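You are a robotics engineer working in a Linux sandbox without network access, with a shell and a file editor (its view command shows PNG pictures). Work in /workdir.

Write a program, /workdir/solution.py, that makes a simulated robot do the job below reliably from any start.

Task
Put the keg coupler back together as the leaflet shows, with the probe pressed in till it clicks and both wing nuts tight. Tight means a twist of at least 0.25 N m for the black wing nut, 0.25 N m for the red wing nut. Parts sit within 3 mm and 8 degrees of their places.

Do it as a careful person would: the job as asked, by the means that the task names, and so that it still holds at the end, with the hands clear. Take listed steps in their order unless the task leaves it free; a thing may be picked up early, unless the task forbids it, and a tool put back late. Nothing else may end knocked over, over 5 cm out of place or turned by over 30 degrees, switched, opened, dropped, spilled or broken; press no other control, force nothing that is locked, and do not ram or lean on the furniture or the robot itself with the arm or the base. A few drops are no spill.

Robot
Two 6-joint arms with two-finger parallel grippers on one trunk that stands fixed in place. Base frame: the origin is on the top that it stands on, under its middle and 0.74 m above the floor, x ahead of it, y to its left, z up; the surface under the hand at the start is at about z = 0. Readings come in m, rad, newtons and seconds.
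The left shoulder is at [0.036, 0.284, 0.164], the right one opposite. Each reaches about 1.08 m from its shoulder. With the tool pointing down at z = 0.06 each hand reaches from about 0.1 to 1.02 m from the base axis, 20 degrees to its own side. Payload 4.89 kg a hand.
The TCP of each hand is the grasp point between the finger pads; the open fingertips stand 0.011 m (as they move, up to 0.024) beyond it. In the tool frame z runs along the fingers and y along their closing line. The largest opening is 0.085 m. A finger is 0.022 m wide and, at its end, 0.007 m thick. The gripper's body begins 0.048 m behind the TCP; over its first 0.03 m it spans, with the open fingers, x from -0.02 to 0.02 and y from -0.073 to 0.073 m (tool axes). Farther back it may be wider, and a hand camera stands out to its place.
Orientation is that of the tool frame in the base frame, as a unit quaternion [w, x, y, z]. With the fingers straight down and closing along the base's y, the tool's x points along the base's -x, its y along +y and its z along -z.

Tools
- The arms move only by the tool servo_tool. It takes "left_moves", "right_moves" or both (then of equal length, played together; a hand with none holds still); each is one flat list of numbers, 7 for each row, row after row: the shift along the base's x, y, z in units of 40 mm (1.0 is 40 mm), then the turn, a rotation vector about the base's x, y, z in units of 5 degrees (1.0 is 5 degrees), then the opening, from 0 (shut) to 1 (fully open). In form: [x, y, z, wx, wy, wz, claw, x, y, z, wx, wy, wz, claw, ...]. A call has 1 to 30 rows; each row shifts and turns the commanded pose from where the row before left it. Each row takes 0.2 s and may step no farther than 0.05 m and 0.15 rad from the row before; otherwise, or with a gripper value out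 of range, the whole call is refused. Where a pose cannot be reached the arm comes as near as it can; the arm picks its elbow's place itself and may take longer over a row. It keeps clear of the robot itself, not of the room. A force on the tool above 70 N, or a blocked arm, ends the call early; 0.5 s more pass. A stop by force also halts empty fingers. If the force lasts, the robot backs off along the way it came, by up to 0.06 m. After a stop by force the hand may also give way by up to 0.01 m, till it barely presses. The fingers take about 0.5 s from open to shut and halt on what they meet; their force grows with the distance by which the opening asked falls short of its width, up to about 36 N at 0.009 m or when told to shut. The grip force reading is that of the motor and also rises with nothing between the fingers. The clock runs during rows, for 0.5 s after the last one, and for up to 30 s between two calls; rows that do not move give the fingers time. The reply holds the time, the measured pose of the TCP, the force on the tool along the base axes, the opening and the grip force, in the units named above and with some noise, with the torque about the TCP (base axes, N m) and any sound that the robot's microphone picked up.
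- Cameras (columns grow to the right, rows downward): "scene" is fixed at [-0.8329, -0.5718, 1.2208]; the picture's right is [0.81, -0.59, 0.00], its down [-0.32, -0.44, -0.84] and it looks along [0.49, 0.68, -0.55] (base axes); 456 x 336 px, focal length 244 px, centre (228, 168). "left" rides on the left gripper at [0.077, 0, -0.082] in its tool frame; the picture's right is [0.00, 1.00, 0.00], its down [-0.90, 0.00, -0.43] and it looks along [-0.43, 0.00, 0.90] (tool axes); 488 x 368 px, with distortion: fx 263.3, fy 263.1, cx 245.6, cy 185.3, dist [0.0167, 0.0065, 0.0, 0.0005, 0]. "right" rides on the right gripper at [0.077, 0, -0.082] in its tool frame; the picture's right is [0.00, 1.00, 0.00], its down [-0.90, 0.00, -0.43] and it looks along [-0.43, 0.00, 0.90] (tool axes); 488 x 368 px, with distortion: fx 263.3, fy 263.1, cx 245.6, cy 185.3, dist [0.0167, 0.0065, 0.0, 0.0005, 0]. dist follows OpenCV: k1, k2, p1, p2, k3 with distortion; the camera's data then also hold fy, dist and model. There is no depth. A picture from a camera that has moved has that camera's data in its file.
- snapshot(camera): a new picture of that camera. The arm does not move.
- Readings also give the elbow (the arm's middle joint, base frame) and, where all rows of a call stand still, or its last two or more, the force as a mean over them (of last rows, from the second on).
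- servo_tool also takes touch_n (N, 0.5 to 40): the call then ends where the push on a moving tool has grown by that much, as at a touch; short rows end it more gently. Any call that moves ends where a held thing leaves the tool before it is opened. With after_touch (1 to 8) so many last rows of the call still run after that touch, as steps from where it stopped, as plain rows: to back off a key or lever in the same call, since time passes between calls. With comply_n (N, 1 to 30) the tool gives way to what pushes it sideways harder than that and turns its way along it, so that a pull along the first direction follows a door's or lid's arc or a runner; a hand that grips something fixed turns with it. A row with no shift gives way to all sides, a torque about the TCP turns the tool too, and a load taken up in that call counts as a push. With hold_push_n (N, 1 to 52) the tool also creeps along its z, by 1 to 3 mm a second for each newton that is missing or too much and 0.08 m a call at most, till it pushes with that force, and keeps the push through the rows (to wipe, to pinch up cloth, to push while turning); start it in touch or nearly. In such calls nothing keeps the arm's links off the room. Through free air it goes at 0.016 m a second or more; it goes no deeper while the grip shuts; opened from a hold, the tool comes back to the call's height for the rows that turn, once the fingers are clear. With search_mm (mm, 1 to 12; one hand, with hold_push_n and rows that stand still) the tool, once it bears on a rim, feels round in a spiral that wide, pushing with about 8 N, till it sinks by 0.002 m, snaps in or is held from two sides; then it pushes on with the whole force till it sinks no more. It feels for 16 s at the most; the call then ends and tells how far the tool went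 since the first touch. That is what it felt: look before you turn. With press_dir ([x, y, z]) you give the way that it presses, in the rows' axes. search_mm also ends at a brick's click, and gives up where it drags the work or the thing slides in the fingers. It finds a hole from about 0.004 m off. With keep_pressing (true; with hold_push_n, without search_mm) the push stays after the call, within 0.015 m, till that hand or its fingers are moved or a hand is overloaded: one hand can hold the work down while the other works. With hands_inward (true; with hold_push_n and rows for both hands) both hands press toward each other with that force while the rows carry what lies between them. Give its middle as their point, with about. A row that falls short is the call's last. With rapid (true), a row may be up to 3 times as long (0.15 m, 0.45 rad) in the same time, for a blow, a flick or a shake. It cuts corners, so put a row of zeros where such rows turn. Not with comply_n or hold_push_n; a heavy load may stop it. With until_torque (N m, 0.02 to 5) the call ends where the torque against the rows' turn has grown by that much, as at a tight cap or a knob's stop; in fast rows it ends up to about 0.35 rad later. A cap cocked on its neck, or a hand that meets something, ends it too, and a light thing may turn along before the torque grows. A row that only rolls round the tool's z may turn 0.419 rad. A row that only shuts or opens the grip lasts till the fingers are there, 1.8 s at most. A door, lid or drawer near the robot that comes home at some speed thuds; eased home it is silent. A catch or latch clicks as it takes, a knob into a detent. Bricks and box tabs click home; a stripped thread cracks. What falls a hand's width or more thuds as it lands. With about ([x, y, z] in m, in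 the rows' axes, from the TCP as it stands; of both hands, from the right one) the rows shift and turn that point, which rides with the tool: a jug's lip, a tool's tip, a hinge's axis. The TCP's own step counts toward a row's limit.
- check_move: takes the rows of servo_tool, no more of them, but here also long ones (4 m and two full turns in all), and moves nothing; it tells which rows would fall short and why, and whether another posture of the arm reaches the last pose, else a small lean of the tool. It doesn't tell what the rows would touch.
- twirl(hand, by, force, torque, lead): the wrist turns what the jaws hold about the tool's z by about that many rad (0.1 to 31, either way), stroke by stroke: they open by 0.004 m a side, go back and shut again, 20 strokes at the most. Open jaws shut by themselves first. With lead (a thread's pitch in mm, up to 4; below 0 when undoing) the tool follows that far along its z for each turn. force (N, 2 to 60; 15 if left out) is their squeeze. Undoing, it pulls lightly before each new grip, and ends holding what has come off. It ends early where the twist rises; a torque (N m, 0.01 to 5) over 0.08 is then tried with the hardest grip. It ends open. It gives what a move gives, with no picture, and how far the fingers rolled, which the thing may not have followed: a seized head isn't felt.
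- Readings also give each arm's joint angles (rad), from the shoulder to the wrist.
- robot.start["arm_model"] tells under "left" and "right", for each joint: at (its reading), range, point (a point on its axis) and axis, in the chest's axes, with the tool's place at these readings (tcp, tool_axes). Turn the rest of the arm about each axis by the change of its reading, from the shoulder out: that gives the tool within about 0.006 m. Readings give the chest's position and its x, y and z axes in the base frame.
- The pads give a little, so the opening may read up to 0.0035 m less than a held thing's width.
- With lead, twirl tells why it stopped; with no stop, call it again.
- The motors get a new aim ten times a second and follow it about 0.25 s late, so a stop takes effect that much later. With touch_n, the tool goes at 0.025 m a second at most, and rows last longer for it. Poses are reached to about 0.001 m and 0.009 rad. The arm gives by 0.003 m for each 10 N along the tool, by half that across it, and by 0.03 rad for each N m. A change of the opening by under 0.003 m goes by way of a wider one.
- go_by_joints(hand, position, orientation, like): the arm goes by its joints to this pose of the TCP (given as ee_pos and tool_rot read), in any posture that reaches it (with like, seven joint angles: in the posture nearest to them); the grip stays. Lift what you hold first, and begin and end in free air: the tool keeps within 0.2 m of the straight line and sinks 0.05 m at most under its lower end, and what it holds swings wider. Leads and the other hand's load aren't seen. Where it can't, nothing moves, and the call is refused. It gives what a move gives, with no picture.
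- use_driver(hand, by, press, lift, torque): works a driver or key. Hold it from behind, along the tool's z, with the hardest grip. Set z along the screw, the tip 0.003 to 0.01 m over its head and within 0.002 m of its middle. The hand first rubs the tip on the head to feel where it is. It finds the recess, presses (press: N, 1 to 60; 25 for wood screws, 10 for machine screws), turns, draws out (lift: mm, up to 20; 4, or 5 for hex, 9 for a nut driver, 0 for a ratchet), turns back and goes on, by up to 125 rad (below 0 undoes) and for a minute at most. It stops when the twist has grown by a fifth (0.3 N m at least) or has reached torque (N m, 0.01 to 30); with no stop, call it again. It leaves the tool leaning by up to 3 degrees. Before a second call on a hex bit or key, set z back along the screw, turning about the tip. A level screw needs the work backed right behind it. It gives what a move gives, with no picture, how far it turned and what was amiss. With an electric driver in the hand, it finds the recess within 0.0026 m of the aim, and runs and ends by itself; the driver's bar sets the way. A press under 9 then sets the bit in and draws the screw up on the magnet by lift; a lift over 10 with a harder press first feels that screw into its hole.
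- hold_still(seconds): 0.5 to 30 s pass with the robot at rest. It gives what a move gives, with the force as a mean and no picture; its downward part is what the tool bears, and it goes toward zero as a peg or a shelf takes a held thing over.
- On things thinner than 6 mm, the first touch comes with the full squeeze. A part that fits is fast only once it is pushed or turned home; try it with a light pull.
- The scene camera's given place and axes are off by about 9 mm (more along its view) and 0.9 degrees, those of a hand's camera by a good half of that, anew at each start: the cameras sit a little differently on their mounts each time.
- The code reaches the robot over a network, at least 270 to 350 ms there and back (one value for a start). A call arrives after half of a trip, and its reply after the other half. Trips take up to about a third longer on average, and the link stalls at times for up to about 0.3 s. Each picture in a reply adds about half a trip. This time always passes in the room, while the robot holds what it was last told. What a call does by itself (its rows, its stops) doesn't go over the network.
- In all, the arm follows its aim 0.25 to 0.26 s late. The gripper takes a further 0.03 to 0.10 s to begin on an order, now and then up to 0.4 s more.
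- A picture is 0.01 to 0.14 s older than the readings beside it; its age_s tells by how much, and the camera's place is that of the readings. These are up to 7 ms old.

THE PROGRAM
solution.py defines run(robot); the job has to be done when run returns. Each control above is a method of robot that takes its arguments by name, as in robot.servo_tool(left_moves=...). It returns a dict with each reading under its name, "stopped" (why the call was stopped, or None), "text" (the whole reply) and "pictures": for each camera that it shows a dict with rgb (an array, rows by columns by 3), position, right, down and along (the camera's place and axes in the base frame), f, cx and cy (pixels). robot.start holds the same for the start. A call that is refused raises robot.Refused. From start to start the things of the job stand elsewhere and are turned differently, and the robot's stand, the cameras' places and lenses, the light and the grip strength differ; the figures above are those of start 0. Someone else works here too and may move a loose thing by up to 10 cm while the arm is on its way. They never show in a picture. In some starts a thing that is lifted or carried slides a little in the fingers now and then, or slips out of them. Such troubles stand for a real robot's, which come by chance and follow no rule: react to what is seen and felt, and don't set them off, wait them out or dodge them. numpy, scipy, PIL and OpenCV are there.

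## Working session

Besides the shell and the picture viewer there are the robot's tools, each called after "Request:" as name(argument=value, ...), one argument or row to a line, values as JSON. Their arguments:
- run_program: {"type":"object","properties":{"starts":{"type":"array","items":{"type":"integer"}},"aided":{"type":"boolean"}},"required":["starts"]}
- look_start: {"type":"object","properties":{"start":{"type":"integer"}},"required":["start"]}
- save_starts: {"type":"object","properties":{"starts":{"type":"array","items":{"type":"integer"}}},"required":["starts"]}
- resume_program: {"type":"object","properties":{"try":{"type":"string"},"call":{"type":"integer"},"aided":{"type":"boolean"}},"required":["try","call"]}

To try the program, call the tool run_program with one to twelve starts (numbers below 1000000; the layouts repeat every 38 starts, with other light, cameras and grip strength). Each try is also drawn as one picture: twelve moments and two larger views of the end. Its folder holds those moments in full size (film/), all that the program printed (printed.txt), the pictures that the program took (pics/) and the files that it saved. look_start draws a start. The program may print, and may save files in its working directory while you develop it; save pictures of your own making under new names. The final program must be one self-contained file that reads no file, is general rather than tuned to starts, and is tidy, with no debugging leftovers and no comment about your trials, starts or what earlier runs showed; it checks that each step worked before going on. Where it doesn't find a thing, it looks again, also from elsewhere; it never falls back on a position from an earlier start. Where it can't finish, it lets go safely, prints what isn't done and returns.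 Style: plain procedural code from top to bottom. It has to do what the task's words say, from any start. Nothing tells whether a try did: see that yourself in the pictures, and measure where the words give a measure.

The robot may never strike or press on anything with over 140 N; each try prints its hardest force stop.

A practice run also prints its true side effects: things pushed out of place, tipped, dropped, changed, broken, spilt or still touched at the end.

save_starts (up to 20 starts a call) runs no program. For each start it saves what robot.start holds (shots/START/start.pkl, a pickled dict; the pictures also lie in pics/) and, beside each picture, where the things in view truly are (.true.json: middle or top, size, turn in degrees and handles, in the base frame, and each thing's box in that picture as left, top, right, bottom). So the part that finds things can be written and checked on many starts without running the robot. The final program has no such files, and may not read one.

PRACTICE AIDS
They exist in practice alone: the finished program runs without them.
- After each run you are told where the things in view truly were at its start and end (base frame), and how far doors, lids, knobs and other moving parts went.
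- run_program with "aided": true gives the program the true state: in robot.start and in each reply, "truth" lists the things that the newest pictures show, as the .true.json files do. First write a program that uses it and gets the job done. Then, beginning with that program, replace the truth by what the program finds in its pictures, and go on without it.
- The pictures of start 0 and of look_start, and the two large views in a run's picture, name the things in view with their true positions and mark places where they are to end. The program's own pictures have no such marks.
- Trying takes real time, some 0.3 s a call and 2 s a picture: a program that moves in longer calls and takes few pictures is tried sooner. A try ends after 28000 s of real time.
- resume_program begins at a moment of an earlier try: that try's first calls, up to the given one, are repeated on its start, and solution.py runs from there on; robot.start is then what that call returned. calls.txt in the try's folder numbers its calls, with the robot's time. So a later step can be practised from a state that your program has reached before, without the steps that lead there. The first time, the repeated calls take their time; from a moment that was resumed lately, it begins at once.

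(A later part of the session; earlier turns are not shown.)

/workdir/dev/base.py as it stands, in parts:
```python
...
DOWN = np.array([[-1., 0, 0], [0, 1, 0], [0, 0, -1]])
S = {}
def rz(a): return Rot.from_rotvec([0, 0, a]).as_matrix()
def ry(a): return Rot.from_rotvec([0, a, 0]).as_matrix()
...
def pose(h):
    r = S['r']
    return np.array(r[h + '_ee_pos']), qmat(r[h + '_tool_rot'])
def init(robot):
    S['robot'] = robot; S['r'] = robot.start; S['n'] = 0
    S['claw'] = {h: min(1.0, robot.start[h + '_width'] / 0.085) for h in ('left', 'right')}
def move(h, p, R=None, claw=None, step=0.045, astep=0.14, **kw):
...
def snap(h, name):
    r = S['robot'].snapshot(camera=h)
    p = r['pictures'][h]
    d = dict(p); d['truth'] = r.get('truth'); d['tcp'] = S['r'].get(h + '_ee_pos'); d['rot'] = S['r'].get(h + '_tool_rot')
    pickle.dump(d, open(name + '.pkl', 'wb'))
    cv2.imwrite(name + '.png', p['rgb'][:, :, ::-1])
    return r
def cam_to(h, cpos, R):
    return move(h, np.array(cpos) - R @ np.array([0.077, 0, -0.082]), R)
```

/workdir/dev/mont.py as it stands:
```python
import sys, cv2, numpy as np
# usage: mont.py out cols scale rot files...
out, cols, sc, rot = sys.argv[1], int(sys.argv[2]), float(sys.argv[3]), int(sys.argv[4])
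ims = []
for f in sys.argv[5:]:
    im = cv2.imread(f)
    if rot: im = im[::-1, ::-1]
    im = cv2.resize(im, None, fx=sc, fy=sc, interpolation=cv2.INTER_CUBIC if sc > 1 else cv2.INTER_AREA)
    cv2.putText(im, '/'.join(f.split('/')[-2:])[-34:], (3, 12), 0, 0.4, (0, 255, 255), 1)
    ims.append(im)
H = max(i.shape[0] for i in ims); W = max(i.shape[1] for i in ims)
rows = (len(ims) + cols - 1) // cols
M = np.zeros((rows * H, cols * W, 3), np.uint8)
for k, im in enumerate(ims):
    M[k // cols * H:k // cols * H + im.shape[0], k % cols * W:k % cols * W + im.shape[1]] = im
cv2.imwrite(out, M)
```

View /workdir/v/a.png

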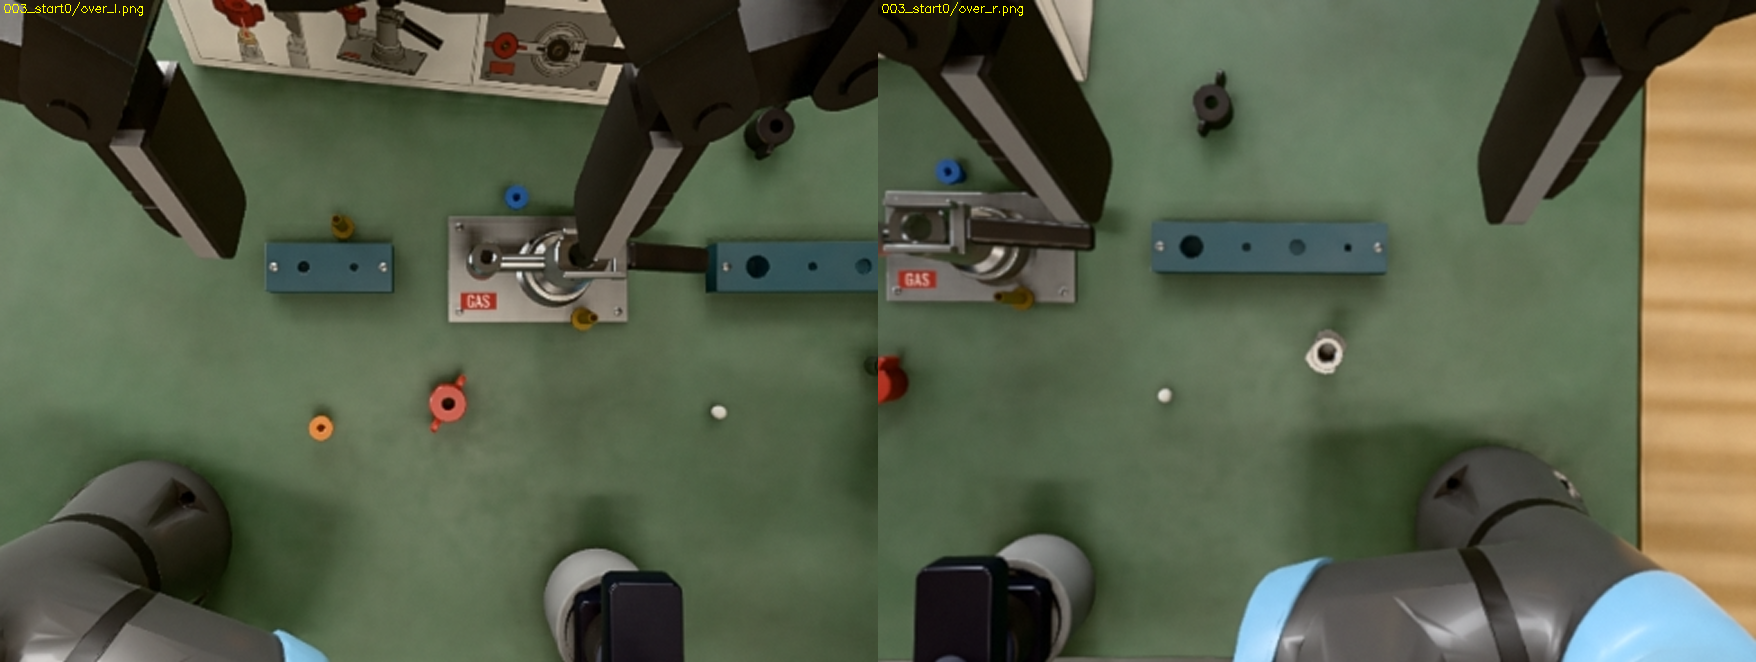

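View /workdir/v/b.png

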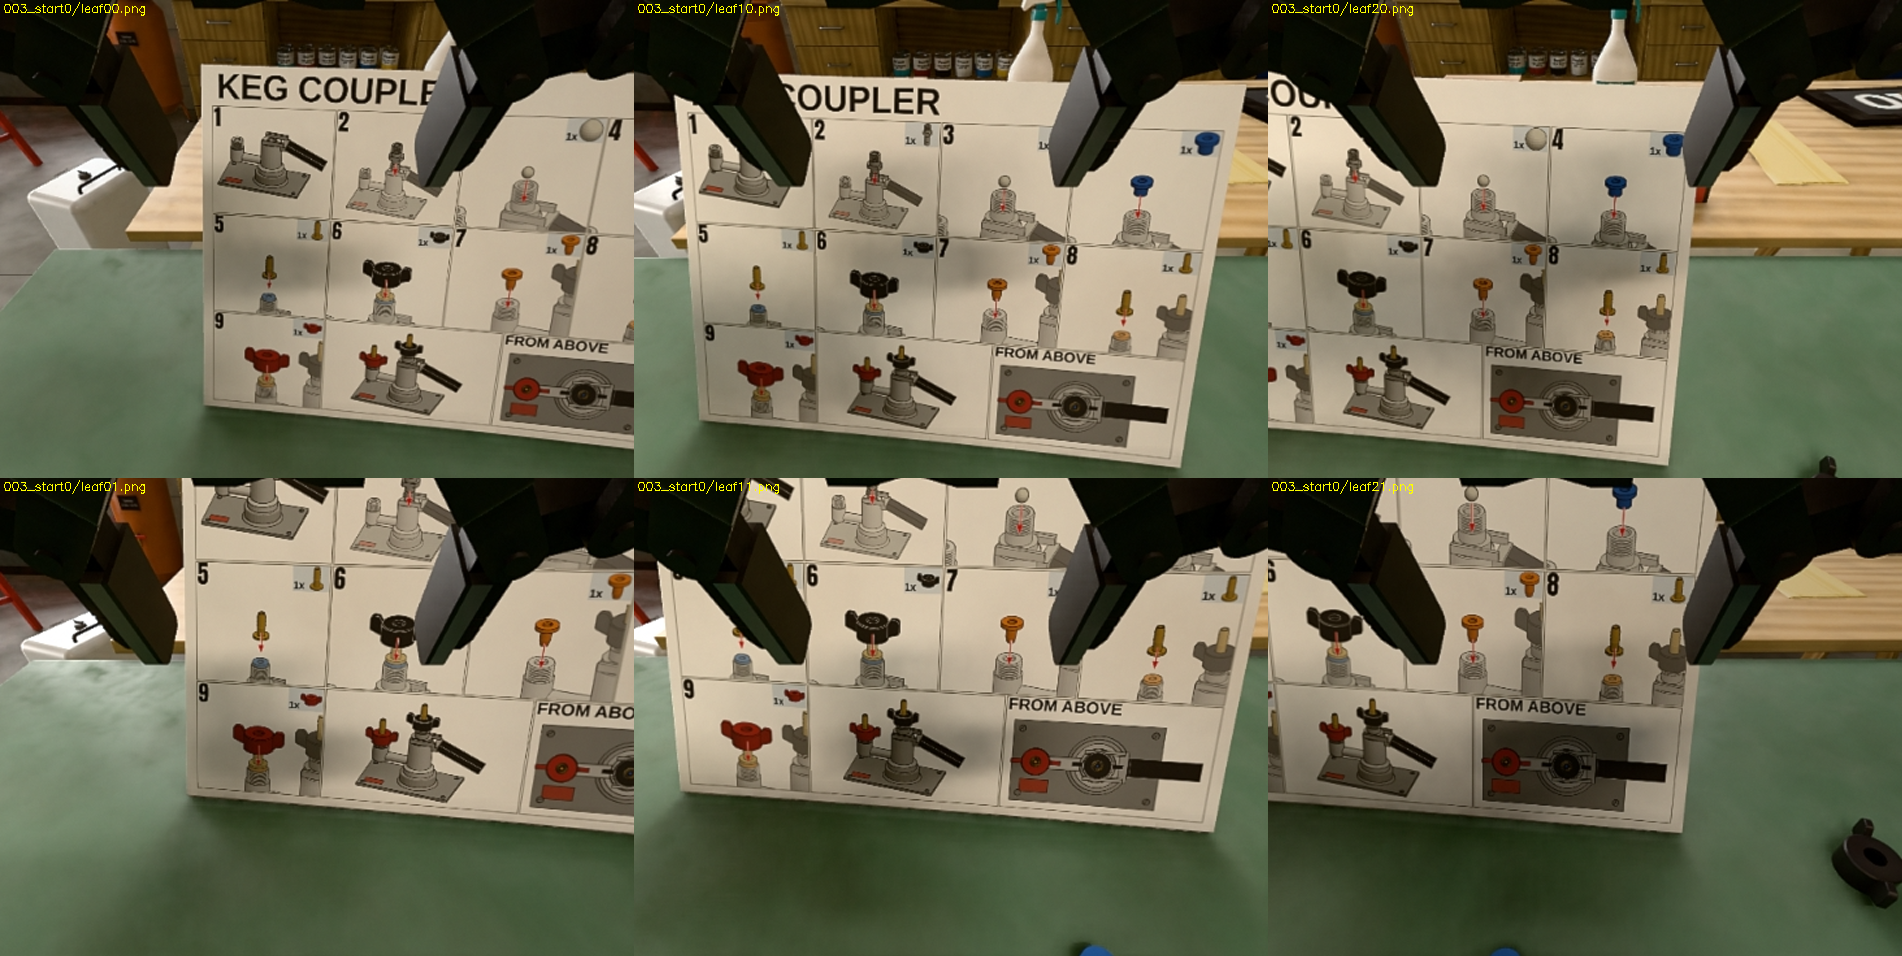

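```bash
cd /workdir; cat > dev/e2.py <<'EOF'
def run(robot):
    init(robot)
    R = ry(np.radians(25.4)) @ DOWN
    move('right', [0.35, -0.40, 0.38], DOWN)
    cam_to('left', [0.25, 0.2, 0.47], R)
    T = {}
    def upd(r):
        for t in r['truth']:
            T[(t['name'], round(t['centre'][0], 2), round(t['centre'][1], 2))] = t
    upd(snap('left', 'ov0'))
    cam_to('left', [0.25, 0.05, 0.47], R)
    upd(snap('left', 'ov1'))
    move('left', [0.35, 0.40, 0.38], DOWN)
    cam_to('right', [0.25, -0.1, 0.47], R)
    upd(snap('right', 'ov2'))
    cam_to('right', [0.25, -0.28, 0.47], R)
    upd(snap('right', 'ov3'))
    json.dump(list(T.values()), open('things.json', 'w'))
EOF
cat dev/base.py dev/e2.py > solution.py
```

```text
(no output)
```

Request:
run_program(
  starts=[0,1,2,3,4,5,6,7,8,9,10,11],
  aided=true,
)

```text
start 0: the program ran to its end; ended at 15 s after 10 calls; force stops 0; side effects: none; picture: runs/004_start0/film.png
truly, at the start (base frame, m): ball retainer middle [0.381, 0.077, 0.008], turned 91.0 degrees; black wing nut middle [0.443, -0.158, 0.012], turned 160.0 degrees; leaflet middle [0.583, 0.161, 0.133], turned -95.0 degrees
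truly, at the end (base frame, m): check ball middle [0.18, -0.114, 0.006], turned -154.0 degrees; ball retainer middle [0.381, 0.077, 0.008], turned 91.0 degrees; brass tailpiece middle [0.268, 0.015, 0.023], turned 31.0 degrees; gas check valve middle [0.168, 0.257, 0.011], turned 72.0 degrees; coupler probe middle [0.224, -0.261, 0.04], turned 153.0 degrees; black wing nut middle [0.443, -0.158, 0.012], turned 160.0 degrees; red wing nut middle [0.19, 0.141, 0.012], turned -30.0 degrees; leaflet middle [0.583, 0.161, 0.133], turned -95.0 degrees

start 1: the program ran to its end; ended at 14 s after 10 calls; force stops 0; side effects: none; picture: runs/004_start1/film.png
truly, at the start (base frame, m): ball retainer middle [0.412, -0.303, 0.008], turned 118.0 degrees; brass tailpiece middle [0.387, -0.387, 0.018], turned -180.0 degrees; gas check valve middle [0.39, 0.159, 0.011], turned -170.0 degrees; coupler probe middle [0.12, -0.077, 0.04], turned 117.0 degrees; leaflet middle [0.617, -0.046, 0.133], turned -91.0 degrees
truly, at the end (base frame, m): check ball middle [0.268, -0.239, 0.006], turned -107.0 degrees; ball retainer middle [0.412, -0.303, 0.008], turned 118.0 degrees; brass tailpiece middle [0.387, -0.387, 0.018], turned -180.0 degrees; gas check valve middle [0.39, 0.159, 0.011], turned -170.0 degrees; brass tailpiece middle [0.235, 0.156, 0.018], turned 33.0 degrees; coupler probe middle [0.12, -0.077, 0.04], turned 117.0 degrees; black wing nut middle [0.195, 0.039, 0.012], turned -16.0 degrees; red wing nut middle [0.094, -0.148, 0.012], turned 106.0 degrees

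start 2: the program ran to its end; ended at 14 s after 10 calls; force stops 0; side effects: none; picture: runs/004_start2/film.png
truly, at the start (base frame, m): brass tailpiece middle [0.379, -0.41, 0.018], turned -21.0 degrees; coupler probe middle [0.354, -0.237, 0.04], turned 28.0 degrees; red wing nut middle [0.433, -0.045, 0.012], turned -167.0 degrees; leaflet middle [0.603, -0.074, 0.133], turned -87.0 degrees
truly, at the end (base frame, m): check ball middle [0.263, -0.257, 0.006], turned 140.0 degrees; ball retainer middle [0.212, -0.243, 0.008], turned 154.0 degrees; brass tailpiece middle [0.379, -0.41, 0.018], turned -21.0 degrees; gas check valve middle [0.122, -0.076, 0.011], turned -98.0 degrees; brass tailpiece middle [0.207, 0.182, 0.018], turned -50.0 degrees; coupler probe middle [0.354, -0.237, 0.04], turned 28.0 degrees; black wing nut middle [0.194, -0.018, 0.012], turned -50.0 degrees; red wing nut middle [0.433, -0.045, 0.012], turned -167.0 degrees

start 3: the program ran to its end; ended at 14 s after 10 calls; force stops 0; side effects: none; picture: runs/004_start3/film.png
truly, at the start (base frame, m): red wing nut middle [0.402, 0.052, 0.012], turned -45.0 degrees; leaflet middle [0.582, -0.043, 0.133], turned -97.0 degrees; spirit level middle [0.85, 0.0, 0.046], turned 90.0 degrees
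truly, at the end (base frame, m): check ball middle [0.382, -0.098, 0.006], turned 161.0 degrees; ball retainer middle [0.247, -0.299, 0.008], turned 161.0 degrees; brass tailpiece middle [0.278, -0.171, 0.018], turned -14.0 degrees; gas check valve middle [0.201, 0.06, 0.011], turned -97.0 degrees; brass tailpiece middle [0.183, 0.21, 0.018], turned -99.0 degrees; coupler probe middle [0.123, -0.157, 0.04], turned -110.0 degrees; black wing nut middle [0.175, -0.065, 0.012], turned 142.0 degrees; red wing nut middle [0.402, 0.052, 0.012], turned -45.0 degrees

start 4: the program ran to its end; ended at 15 s after 10 calls; force stops 0; side effects: none; picture: runs/004_start4/film.png
truly, at the start (base frame, m): leaflet middle [0.526, 0.052, 0.133], turned -93.0 degrees; spirit level middle [0.8, 0.1, 0.046], turned 90.0 degrees
truly, at the end (base frame, m): check ball middle [0.106, -0.083, 0.006], turned -135.0 degrees; ball retainer middle [0.132, -0.162, 0.008], turned -153.0 degrees; brass tailpiece middle [0.307, -0.312, 0.018], turned 174.0 degrees; gas check valve middle [0.076, 0.196, 0.011], turned 34.0 degrees; brass tailpiece middle [0.22, 0.06, 0.023], turned -63.0 degrees; coupler probe middle [0.373, 0.165, 0.04], turned -82.0 degrees; black wing nut middle [0.176, -0.012, 0.012], turned -74.0 degrees; red wing nut middle [0.119, 0.082, 0.012], turned -169.0 degrees

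start 5: the program ran to its end; ended at 15 s after 10 calls; force stops 0; side effects: none; picture: runs/004_start5/film.png
truly, at the start (base frame, m): coupler probe middle [0.413, -0.255, 0.04], turned -101.0 degrees; red wing nut middle [0.406, 0.012, 0.012], turned 146.0 degrees; leaflet middle [0.592, 0.02, 0.133], turned -98.0 degrees; spirit level middle [0.85, 0.0, 0.046], turned 90.0 degrees
truly, at the end (base frame, m): check ball middle [0.263, -0.344, 0.006], turned 8.0 degrees; ball retainer middle [0.366, -0.169, 0.008], turned 121.0 degrees; brass tailpiece middle [0.351, -0.359, 0.018], turned 178.0 degrees; gas check valve middle [0.338, 0.059, 0.016], turned -44.0 degrees; brass tailpiece middle [0.311, 0.124, 0.018], turned -106.0 degrees; coupler probe middle [0.413, -0.255, 0.04], turned -101.0 degrees; black wing nut middle [0.173, -0.033, 0.012], turned -125.0 degrees; red wing nut middle [0.406, 0.012, 0.012], turned 146.0 degrees

start 6: the program ran to its end; ended at 15 s after 10 calls; force stops 0; side effects: none; picture: runs/004_start6/film.png
truly, at the start (base frame, m): black wing nut middle [0.176, 0.039, 0.012], turned 135.0 degrees; red wing nut middle [0.108, -0.059, 0.012], turned -180.0 degrees; leaflet middle [0.508, 0.134, 0.133], turned -97.0 degrees; spirit level middle [0.8, 0.05, 0.046], turned 90.0 degrees
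truly, at the end (base frame, m): check ball middle [0.247, -0.141, 0.026], turned -144.0 degrees; ball retainer middle [0.342, -0.012, 0.008], turned -93.0 degrees; brass tailpiece middle [0.172, -0.132, 0.018], turned 51.0 degrees; gas check valve middle [0.116, 0.17, 0.011], turned -156.0 degrees; brass tailpiece middle [0.248, 0.34, 0.018], turned -99.0 degrees; coupler probe middle [0.315, -0.153, 0.04], turned 45.0 degrees; black wing nut middle [0.176, 0.039, 0.012], turned 135.0 degrees; red wing nut middle [0.108, -0.059, 0.012], turned -180.0 degrees; leaflet middle [0.508, 0.134, 0.133], turned -97.0 degrees

start 7: the program ran to its end; ended at 15 s after 10 calls; force stops 0; side effects: none; picture: runs/004_start7/film.png
truly, at the start (base frame, m): brass tailpiece middle [0.398, 0.004, 0.018], turned -20.0 degrees; black wing nut middle [0.402, 0.129, 0.012], turned -160.0 degrees; leaflet middle [0.572, 0.07, 0.133], turned -94.0 degrees
truly, at the end (base frame, m): check ball middle [0.231, -0.201, 0.006], turned 48.0 degrees; ball retainer middle [0.357, -0.068, 0.008], turned 151.0 degrees; brass tailpiece middle [0.398, 0.004, 0.018], turned -20.0 degrees; gas check valve middle [0.141, 0.046, 0.011], turned 99.0 degrees; coupler probe middle [0.356, -0.286, 0.04], turned 148.0 degrees; black wing nut middle [0.402, 0.129, 0.012], turned -160.0 degrees; red wing nut middle [0.223, -0.081, 0.012], turned 40.0 degrees

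start 8: the program ran to its end; ended at 16 s after 10 calls; force stops 0; side effects: none; picture: runs/004_start8/film.png
truly, at the start (base frame, m): leaflet middle [0.517, 0.101, 0.133], turned -93.0 degrees; spirit level middle [0.8, 0.0, 0.046], turned 90.0 degrees
truly, at the end (base frame, m): check ball middle [0.234, -0.283, 0.006], turned -135.0 degrees; ball retainer middle [0.119, -0.117, 0.008], turned -95.0 degrees; brass tailpiece middle [0.344, -0.213, 0.018], turned -8.0 degrees; gas check valve middle [0.151, 0.181, 0.011], turned -131.0 degrees; brass tailpiece middle [0.32, 0.22, 0.008], turned 76.0 degrees; coupler probe middle [0.154, -0.01, 0.04], turned -155.0 degrees; black wing nut middle [0.349, -0.131, 0.012], turned 120.0 degrees; red wing nut middle [0.339, 0.001, 0.012], turned -12.0 degrees

start 9: the program ran to its end; ended at 15 s after 10 calls; force stops 0; side effects: none; picture: runs/004_start9/film.png
truly, at the start (base frame, m): coupler probe middle [0.404, -0.31, 0.04], turned 140.0 degrees; black wing nut middle [0.307, 0.129, 0.012], turned -77.0 degrees; leaflet middle [0.48, 0.083, 0.133], turned -98.0 degrees; spirit level middle [0.75, 0.05, 0.046], turned 90.0 degrees
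truly, at the end (base frame, m): check ball middle [0.181, -0.257, 0.006], turned 167.0 degrees; ball retainer middle [0.1, 0.018, 0.008], turned 30.0 degrees; brass tailpiece middle [0.276, -0.03, 0.018], turned 8.0 degrees; gas check valve middle [0.062, 0.069, 0.011], turned -77.0 degrees; brass tailpiece middle [0.139, 0.009, 0.018], turned 80.0 degrees; coupler probe middle [0.404, -0.31, 0.04], turned 140.0 degrees; black wing nut middle [0.307, 0.129, 0.012], turned -77.0 degrees; red wing nut middle [0.137, 0.211, 0.012], turned -9.0 degrees; leaflet middle [0.48, 0.083, 0.133], turned -98.0 degrees

start 10: the program ran to its end; ended at 14 s after 10 calls; force stops 0; side effects: none; picture: runs/004_start10/film.png
truly, at the start (base frame, m): black wing nut middle [0.4, -0.147, 0.012], turned -43.0 degrees; leaflet middle [0.588, 0.015, 0.133], turned -95.0 degrees; spirit level middle [0.85, 0.0, 0.046], turned 90.0 degrees
truly, at the end (base frame, m): check ball middle [0.265, -0.229, 0.006], turned -34.0 degrees; ball retainer middle [0.292, -0.141, 0.008], turned -81.0 degrees; brass tailpiece middle [0.229, -0.162, 0.018], turned -34.0 degrees; gas check valve middle [0.221, 0.192, 0.011], turned 91.0 degrees; brass tailpiece middle [0.139, -0.092, 0.018], turned -35.0 degrees; coupler probe middle [0.267, -0.364, 0.04], turned -122.0 degrees; black wing nut middle [0.4, -0.147, 0.012], turned -43.0 degrees; red wing nut middle [0.134, 0.057, 0.012], turned 33.0 degrees

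start 11: the program ran to its end; ended at 15 s after 10 calls; force stops 0; side effects: none; picture: runs/004_start11/film.png
truly, at the start (base frame, m): ball retainer middle [0.321, -0.164, 0.008], turned -81.0 degrees; gas check valve middle [0.348, 0.199, 0.011], turned 95.0 degrees; coupler probe middle [0.068, -0.099, 0.04], turned 68.0 degrees; black wing nut middle [0.382, -0.119, 0.012], turned 129.0 degrees; red wing nut middle [0.13, 0.103, 0.012], turned -141.0 degrees; leaflet middle [0.552, 0.086, 0.133], turned -93.0 degrees
truly, at the end (base frame, m): check ball middle [0.185, -0.112, 0.006], turned 131.0 degrees; ball retainer middle [0.321, -0.164, 0.008], turned -81.0 degrees; brass tailpiece middle [0.264, -0.318, 0.018], turned -117.0 degrees; gas check valve middle [0.348, 0.199, 0.011], turned 95.0 degrees; brass tailpiece middle [0.298, 0.23, 0.018], turned 125.0 degrees; coupler probe middle [0.068, -0.099, 0.04], turned 68.0 degrees; black wing nut middle [0.382, -0.119, 0.012], turned 129.0 degrees; red wing nut middle [0.13, 0.103, 0.012], turned -141.0 degrees
```

Request:
run_program(
  starts=[12,13,14,15,16,17,18,19],
  aided=true,
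)

```text
start 12: the program ran to its end; ended at 15 s after 10 calls; force stops 0; side effects: none; picture: runs/005_start12/film.png
truly, at the start (base frame, m): leaflet middle [0.478, 0.102, 0.133], turned -85.0 degrees; spirit level middle [0.75, 0.05, 0.046], turned 90.0 degrees
truly, at the end (base frame, m): check ball middle [0.285, -0.109, 0.006], turned -123.0 degrees; ball retainer middle [0.253, -0.359, 0.008], turned 166.0 degrees; brass tailpiece middle [0.264, 0.01, 0.023], turned 64.0 degrees; gas check valve middle [0.1, 0.187, 0.011], turned -101.0 degrees; brass tailpiece middle [0.296, 0.311, 0.018], turned 155.0 degrees; coupler probe middle [0.153, -0.098, 0.04], turned -46.0 degrees; black wing nut middle [0.082, -0.122, 0.012], turned 153.0 degrees; red wing nut middle [0.287, 0.215, 0.012], turned -128.0 degrees; leaflet middle [0.478, 0.102, 0.133], turned -85.0 degrees

start 13: the program ran to its end; ended at 15 s after 10 calls; force stops 0; side effects: none; picture: runs/005_start13/film.png
truly, at the start (base frame, m): brass tailpiece middle [0.392, -0.355, 0.018], turned -136.0 degrees; brass tailpiece middle [0.252, -0.085, 0.018], turned 7.0 degrees; coupler probe middle [0.242, -0.322, 0.04], turned -88.0 degrees; black wing nut middle [0.056, -0.129, 0.012], turned 25.0 degrees; red wing nut middle [0.318, 0.265, 0.012], turned -176.0 degrees; leaflet middle [0.559, -0.18, 0.133], turned -99.0 degrees
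truly, at the end (base frame, m): check ball middle [0.185, -0.221, 0.006], turned 49.0 degrees; ball retainer middle [0.143, -0.115, 0.008], turned 147.0 degrees; brass tailpiece middle [0.392, -0.355, 0.018], turned -136.0 degrees; gas check valve middle [0.15, -0.022, 0.011], turned -85.0 degrees; brass tailpiece middle [0.252, -0.085, 0.018], turned 7.0 degrees; coupler probe middle [0.242, -0.322, 0.04], turned -88.0 degrees; black wing nut middle [0.056, -0.129, 0.012], turned 25.0 degrees; red wing nut middle [0.318, 0.265, 0.012], turned -176.0 degrees; leaflet middle [0.559, -0.18, 0.133], turned -99.0 degrees

start 14: the program ran to its end; ended at 15 s after 10 calls; force stops 0; side effects: none; picture: runs/005_start14/film.png
truly, at the start (base frame, m): brass tailpiece middle [0.409, -0.108, 0.018], turned -160.0 degrees; leaflet middle [0.584, -0.038, 0.133], turned -97.0 degrees; spirit level middle [0.85, 0.05, 0.046], turned 90.0 degrees
truly, at the end (base frame, m): check ball middle [0.208, -0.151, 0.006], turned 76.0 degrees; ball retainer middle [0.259, -0.166, 0.008], turned -152.0 degrees; brass tailpiece middle [0.409, -0.108, 0.018], turned -160.0 degrees; gas check valve middle [0.257, 0.313, 0.011], turned -141.0 degrees; brass tailpiece middle [0.276, -0.08, 0.018], turned -138.0 degrees; coupler probe middle [0.162, -0.225, 0.04], turned -25.0 degrees; black wing nut middle [0.214, -0.051, 0.012], turned 129.0 degrees; red wing nut middle [0.031, 0.106, 0.012], turned -144.0 degrees

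start 15: the program ran to its end; ended at 14 s after 10 calls; force stops 0; side effects: none; picture: runs/005_start15/film.png
truly, at the start (base frame, m): check ball middle [0.4, -0.219, 0.006], turned -108.0 degrees; brass tailpiece middle [0.195, -0.243, 0.018], turned 79.0 degrees; brass tailpiece middle [0.288, 0.23, 0.018], turned -95.0 degrees; black wing nut middle [0.139, -0.125, 0.012], turned -56.0 degrees; red wing nut middle [0.378, -0.165, 0.012], turned -8.0 degrees; leaflet middle [0.576, -0.031, 0.133], turned -94.0 degrees; spirit level middle [0.85, -0.05, 0.046], turned 90.0 degrees
truly, at the end (base frame, m): check ball middle [0.4, -0.219, 0.006], turned -108.0 degrees; ball retainer middle [0.252, -0.222, 0.008], turned 91.0 degrees; brass tailpiece middle [0.195, -0.243, 0.018], turned 79.0 degrees; gas check valve middle [0.256, 0.148, 0.011], turned 99.0 degrees; brass tailpiece middle [0.288, 0.23, 0.018], turned -95.0 degrees; coupler probe middle [0.216, -0.318, 0.04], turned 17.0 degrees; black wing nut middle [0.139, -0.125, 0.012], turned -56.0 degrees; red wing nut middle [0.378, -0.165, 0.012], turned -8.0 degrees

start 16: the program ran to its end; ended at 16 s after 10 calls; force stops 0; side effects: none; picture: runs/005_start16/film.png
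truly, at the start (base frame, m): red wing nut middle [0.439, 0.106, 0.012], turned -115.0 degrees; leaflet middle [0.615, 0.1, 0.133], turned -91.0 degrees; spirit level middle [0.85, 0.1, 0.046], turned 90.0 degrees
truly, at the end (base frame, m): check ball middle [0.122, 0.105, 0.006], turned 134.0 degrees; ball retainer middle [0.398, -0.018, 0.008], turned -134.0 degrees; brass tailpiece middle [0.27, -0.293, 0.018], turned -104.0 degrees; gas check valve middle [0.125, 0.16, 0.011], turned 180.0 degrees; brass tailpiece middle [0.283, 0.388, 0.018], turned -36.0 degrees; coupler probe middle [0.23, -0.193, 0.04], turned 89.0 degrees; black wing nut middle [0.216, -0.048, 0.012], turned 69.0 degrees; red wing nut middle [0.439, 0.106, 0.012], turned -115.0 degrees

start 17: the program ran to its end; ended at 13 s after 10 calls; force stops 0; side effects: none; picture: runs/005_start17/film.png
truly, at the start (base frame, m): ball retainer middle [0.413, -0.065, 0.008], turned 100.0 degrees; gas check valve middle [0.385, -0.062, 0.007], turned -127.0 degrees; black wing nut middle [0.423, -0.32, 0.012], turned -148.0 degrees; leaflet middle [0.592, -0.005, 0.133], turned -87.0 degrees
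truly, at the end (base frame, m): check ball middle [0.22, -0.124, 0.006], turned 44.0 degrees; ball retainer middle [0.413, -0.065, 0.008], turned 100.0 degrees; brass tailpiece middle [0.133, -0.144, 0.018], turned -16.0 degrees; gas check valve middle [0.385, -0.062, 0.007], turned -127.0 degrees; brass tailpiece middle [0.227, -0.046, 0.018], turned 157.0 degrees; coupler probe middle [0.076, -0.068, 0.04], turned -57.0 degrees; black wing nut middle [0.423, -0.32, 0.012], turned -148.0 degrees; red wing nut middle [0.19, 0.119, 0.012], turned 60.0 degrees

start 18: the program ran to its end; ended at 16 s after 10 calls; force stops 0; side effects: none; picture: runs/005_start18/film.png
truly, at the start (base frame, m): coupler probe middle [0.431, -0.038, 0.04], turned 155.0 degrees; leaflet middle [0.589, 0.012, 0.133], turned -84.0 degrees; spirit level middle [0.85, 0.05, 0.046], turned 90.0 degrees
truly, at the end (base frame, m): check ball middle [0.355, -0.157, 0.006], turned 16.0 degrees; ball retainer middle [0.391, 0.015, 0.008], turned 56.0 degrees; brass tailpiece middle [0.379, -0.248, 0.018], turned -136.0 degrees; gas check valve middle [0.151, 0.185, 0.011], turned 171.0 degrees; brass tailpiece middle [0.233, -0.017, 0.008], turned 92.0 degrees; coupler probe middle [0.431, -0.038, 0.04], turned 155.0 degrees; black wing nut middle [0.113, -0.074, 0.012], turned -82.0 degrees; red wing nut middle [0.161, 0.006, 0.012], turned 53.0 degrees

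start 19: the program ran to its end; ended at 16 s after 10 calls; force stops 0; side effects: none; picture: runs/005_start19/film.png
truly, at the start (base frame, m): coupler probe middle [0.317, -0.014, 0.04], turned 97.0 degrees; leaflet middle [0.53, 0.113, 0.133], turned -85.0 degrees; spirit level middle [0.8, 0.1, 0.046], turned 90.0 degrees
truly, at the end (base frame, m): check ball middle [0.08, 0.111, 0.006], turned 11.0 degrees; ball retainer middle [0.237, -0.034, 0.008], turned -3.0 degrees; brass tailpiece middle [0.176, -0.27, 0.018], turned -34.0 degrees; gas check valve middle [0.216, 0.096, 0.016], turned 123.0 degrees; brass tailpiece middle [0.143, 0.044, 0.018], turned 160.0 degrees; coupler probe middle [0.317, -0.014, 0.04], turned 97.0 degrees; black wing nut middle [0.159, -0.02, 0.012], turned 138.0 degrees; red wing nut middle [0.305, 0.403, 0.012], turned 113.0 degrees; leaflet middle [0.53, 0.113, 0.133], turned -85.0 degrees
```

```bash
cd /workdir; python3 -c "
import json,glob
for s in range(20):
    d=glob.glob(f'runs/00[45]_start{s}')[0]
    T=json.load(open(d+'/things.json'))
    print(s,len(T),[ (t['name'],t['centre'],t['tilt'],t['yaw']) for t in T if (t['tilt']!=0 or t['foot_top_z'][0]!=0) and 'spirit' not in t['name']])
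"; python3 dev/mont.py v/a.png 5 0.8 1 $(for s in 0 1 2 3 4 5 6 7 8 9; do echo runs/004_start$s/ov1.png; done) $(for s in 0 1 2 3 4 5 6 7 8 9; do echo runs/004_start$s/ov2.png; done)
```

```text
0 9 [('brass tailpiece', [0.268, 0.015, 0.023], 0, 31.0)]
1 9 []
2 9 []
3 9 []
4 9 [('brass tailpiece', [0.22, 0.06, 0.023], 0, -63.0)]
5 9 [('gas check valve', [0.338, 0.059, 0.016], 0, -44.0)]
6 9 [('check ball', [0.247, -0.141, 0.026], 0, -144.0), ('ball retainer', [0.342, -0.012, 0.008], 73, -93.0)]
7 9 []
8 9 [('brass tailpiece', [0.32, 0.22, 0.008], 101, 76.0)]
9 9 []
10 9 []
11 9 []
12 9 [('brass tailpiece', [0.264, 0.01, 0.023], 0, 64.0)]
13 9 []
14 9 []
15 9 []
16 9 []
17 9 [('gas check valve', [0.385, -0.062, 0.007], 70, -127.0)]
18 9 [('brass tailpiece', [0.233, -0.017, 0.008], 101, 92.0)]
19 9 [('gas check valve', [0.216, 0.096, 0.016], 0, 123.0)]
```

View /workdir/v/a.png

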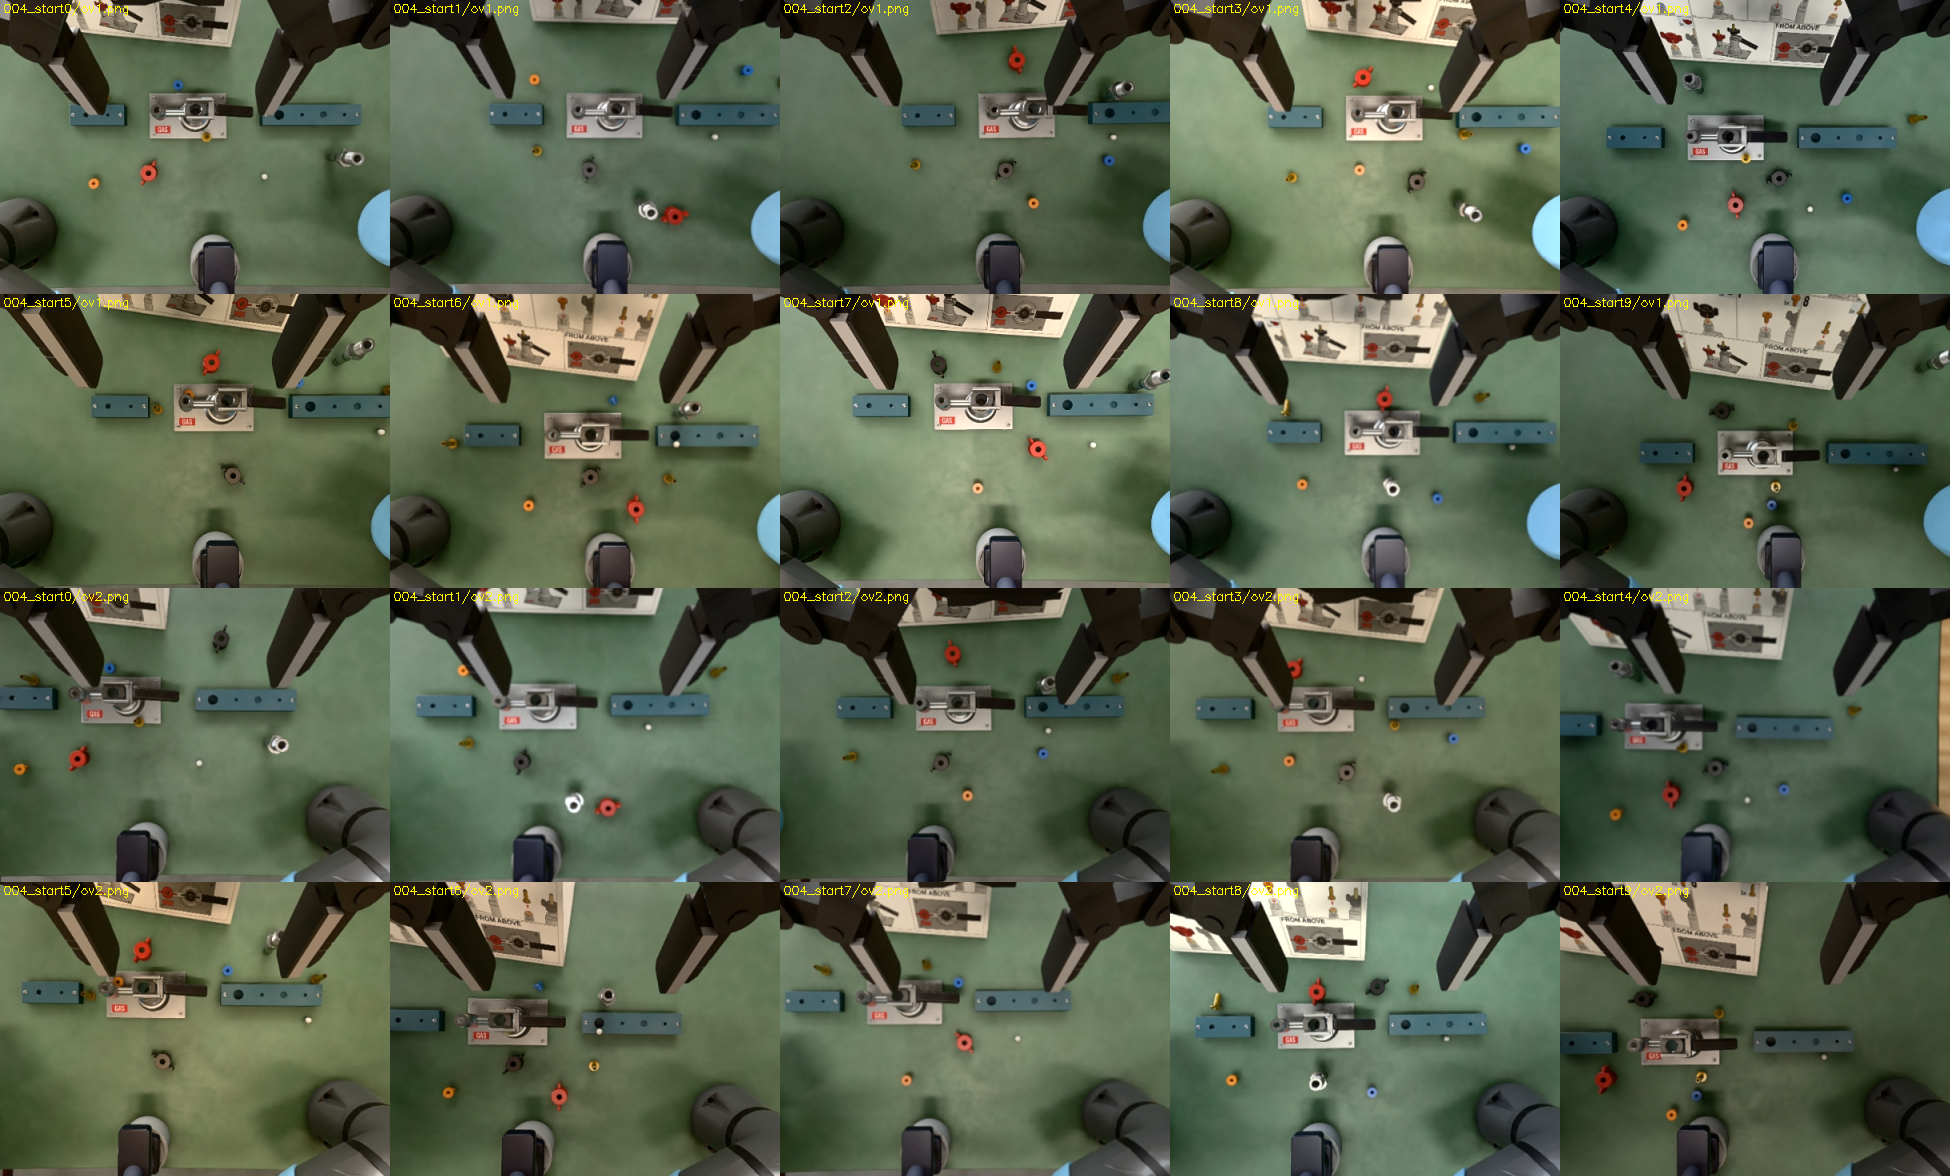

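```bash
cd /workdir; cat > dev/cam.py <<'EOF'
import numpy as np, cv2, pickle
def load(f): return pickle.load(open(f,'rb'))
def KD(p): return np.array([[p['f'],0,p['cx']],[0,p.get('fy',p['f']),p['cy']],[0,0,1]]), np.array(p.get('dist',np.zeros(5)),float)
def axes(p): return np.array([p['right'],p['down'],p['along']]).T
def ray(p,uv):
    K,D=KD(p); n=cv2.undistortPoints(np.array(uv,float).reshape(-1,1,2),K,D).reshape(-1,2)
    d=np.c_[n,np.ones(len(n))]@axes(p).T
    return d
def onz(p,uv,z):
    d=ray(p,uv); c=np.array(p['position']); return c+d*((z-c[2])/d[:,2])[:,None]
def proj(p,X):
    K,D=KD(p); Xc=(np.array(X,float).reshape(-1,3)-p['position'])@axes(p)
    return cv2.projectPoints(Xc,np.zeros(3),np.zeros(3),K,D)[0].reshape(-1,2)
EOF
python3 -c "
import sys; sys.path.insert(0,'dev')
from cam import *
p=load('runs/004_start7/ov1.pkl'); im=cv2.resize(p['rgb'][150:300,150:400,::-1],None,fx=5,fy=5,interpolation=cv2.INTER_CUBIC)
cv2.imwrite('v/a.png',im)
for t in p['truth']: print(t['name'],t['centre'],proj(p,t['centre']))
print(p['position'])
"
```

```text
check ball [0.231, -0.201, 0.006] [[105.14572738 175.20948221]]
ball retainer [0.357, -0.068, 0.008] [[180.61264537 246.91289426]]
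brass tailpiece [0.398, 0.004, 0.018] [[221.07535796 272.17946565]]
gas check valve [0.141, 0.046, 0.011] [[245.53619955 123.53562232]]
coupler probe [0.356, -0.286, 0.04] [[ 40.40271465 251.53505941]]
black wing nut [0.402, 0.129, 0.012] [[293.36199613 273.46793362]]
red wing nut [0.223, -0.081, 0.012] [[172.6023245  170.51036652]]
leaflet [0.572, 0.07, 0.133] [[264.49191658 442.46043754]]
[0.2486 0.0474 0.4706]
```

View /workdir/v/a.png

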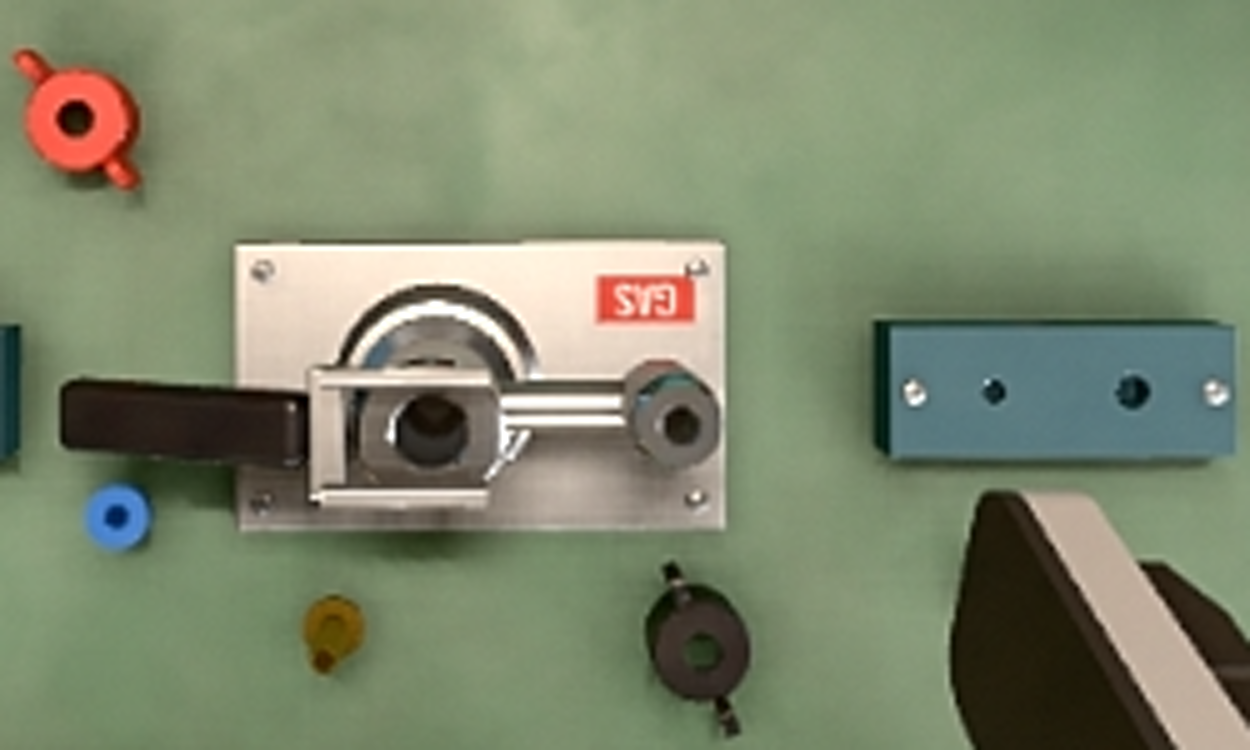

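```bash
cd /workdir; cat >> dev/base.py <<'EOF'
CAM = np.array([0.077, 0, -0.082]); ALONG = np.array([-0.43, 0, 0.9029])
def tool(yaw, pitch=0): return rz(np.radians(yaw)) @ ry(np.radians(pitch)) @ DOWN
def view(h, P, yaw, off, d, name, via=None):
    R = tool(yaw, 25.4 - off)
    c = np.array(P) - d * (R @ ALONG)
    p = c - R @ CAM
    if via is not None:
        p0, R0 = pose(h)
        if p0[2] < via: move(h, [p0[0], p0[1], via])
        move(h, [p[0], p[1], max(via, p[2])], R)
    move(h, p, R)
    e = np.linalg.norm(pose(h)[0] - p)
    if e > 0.005: print(name, 'short by', e, S['r']['text'][-300:])
    return snap(h, name)
EOF
cat > dev/e3.py <<'EOF'
def run(robot):
    init(robot)
    move('right', [0.35, -0.45, 0.38], DOWN)
    C = np.array([0.314, 0.04, 0.08])
    h = 'left'
    move(h, [0.3, 0.1, 0.33])
    k = 0
    for yaw, off, d in [(0, 0, 0.2), (0, 25, 0.2), (0, 45, 0.2), (0, 70, 0.17), (-45, 60, 0.18), (-90, 60, 0.2), (-90, 25, 0.2), (-90, 0, 0.2), (-135, 25, 0.22), (45, 25, 0.2), (90, 25, 0.2), (90, 0, 0.2), (45, 60, 0.18)]:
        view(h, C, yaw, off, d, f'c{k:02d}'); k += 1
    view(h, C + [0, 0, 0.02], 0, 0, 0.14, 'c13')
    view(h, C + [0, 0.07, 0.0], 0, 0, 0.15, 'c14')
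    view(h, C + [0, 0.07, -0.01], 0, 70, 0.14, 'c15', via=0.2)
    for nm, P, yaws in [('valve', [0.141, 0.046, 0.011], (-90, -120)), ('black', [0.402, 0.129, 0.012], (-60,))]:
        for yaw in yaws:
            for off, d in ((0, 0.15), (30, 0.15), (60, 0.14)):
                view(h, P, yaw, off, d if nm != 'black' else d + 0.04, f'{nm}{yaw}_{off}', via=0.2 if off == 0 else None)
    p0, _ = pose(h); move(h, [p0[0], p0[1], 0.3]); move(h, [0.35, 0.45, 0.38], DOWN)
    h = 'right'
    for nm, P, yaws in [('probe', [0.356, -0.286, 0.05], (0, 58, 148)), ('red', [0.223, -0.081, 0.012], (40, 90))]:
        for yaw in yaws:
            for off, d in ((0, 0.17), (30, 0.16), (62, 0.15)):
                view(h, P, yaw, off, d, f'{nm}{yaw}_{off}', via=0.2 if off == 0 else None)
    view(h, [0.314, -0.2, 0.02], 0, 0, 0.17, 'block0', via=0.2)
    view(h, [0.314, -0.2, 0.02], 0, 50, 0.17, 'block1')
    view(h, [0.357, -0.068, 0.008], 90, 45, 0.2, 'ret', via=0.2)
EOF
cat dev/base.py dev/e3.py > solution.py
```

```text
(no output)
```

Request:
run_program(
  starts=[7],
  aided=true,
)

```text
start 7: the program ran to its end; ended at 162 s after 111 calls; force stops 0; side effects: none; picture: runs/006_start7/film.png
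truly, at the start (base frame, m): brass tailpiece middle [0.398, 0.004, 0.018], turned -20.0 degrees; black wing nut middle [0.402, 0.129, 0.012], turned -160.0 degrees; leaflet middle [0.572, 0.07, 0.133], turned -94.0 degrees
truly, at the end (base frame, m): ball retainer middle [0.357, -0.068, 0.008], turned 151.0 degrees; brass tailpiece middle [0.398, 0.004, 0.018], turned -20.0 degrees; gas check valve middle [0.186, 0.071, 0.011], turned 100.0 degrees; brass tailpiece middle [0.386, 0.231, 0.018], turned 92.0 degrees; black wing nut middle [0.402, 0.129, 0.012], turned -160.0 degrees; red wing nut middle [0.223, -0.081, 0.012], turned 40.0 degrees; leaflet middle [0.572, 0.07, 0.133], turned -94.0 degrees
probe0_62 short by 0.01299668662832176 f reach, approached as far as the arm can: row 4 (row 4: the arm would meet the robot's body; short by 0.006 m and 0.105 rad)
right joints allow a turn about the tool's z of: [2.967, -2.967]
chest position: [-0.0002, 0.0, 0.1641]
chest axes: [[1.0, -0.0001, 0.0], [0.0001, 1.0, 0.0], [0.0, 0.0, 1.0]]
red40_62 short by 0.006912258433788474 nd out of reach, approached as far as the arm can: row 4 (row 4: the arm would meet the robot's body; short by 0.007 m and 0.14 rad)
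right joints allow a turn about the tool's z of: [2.967, -3.142]
chest position: [-0.0002, 0.0, 0.1641]
chest axes: [[1.0, 0.0, 0.0], [0.0, 1.0, 0.0], [0.0, 0.0, 1.0]]
```

```bash
cd /workdir; R=runs/006_start7; python3 dev/mont.py v/a.png 4 1 1 $R/c??.png;  python3 dev/mont.py v/b.png 4 1 1 $R/c03.png $R/c04.png $R/c05.png $R/c15.png; python3 dev/mont.py v/b.png 2 2 1 $R/c03.png $R/c04.png $R/c13.png $R/c15.png
```

```text
(no output)
```

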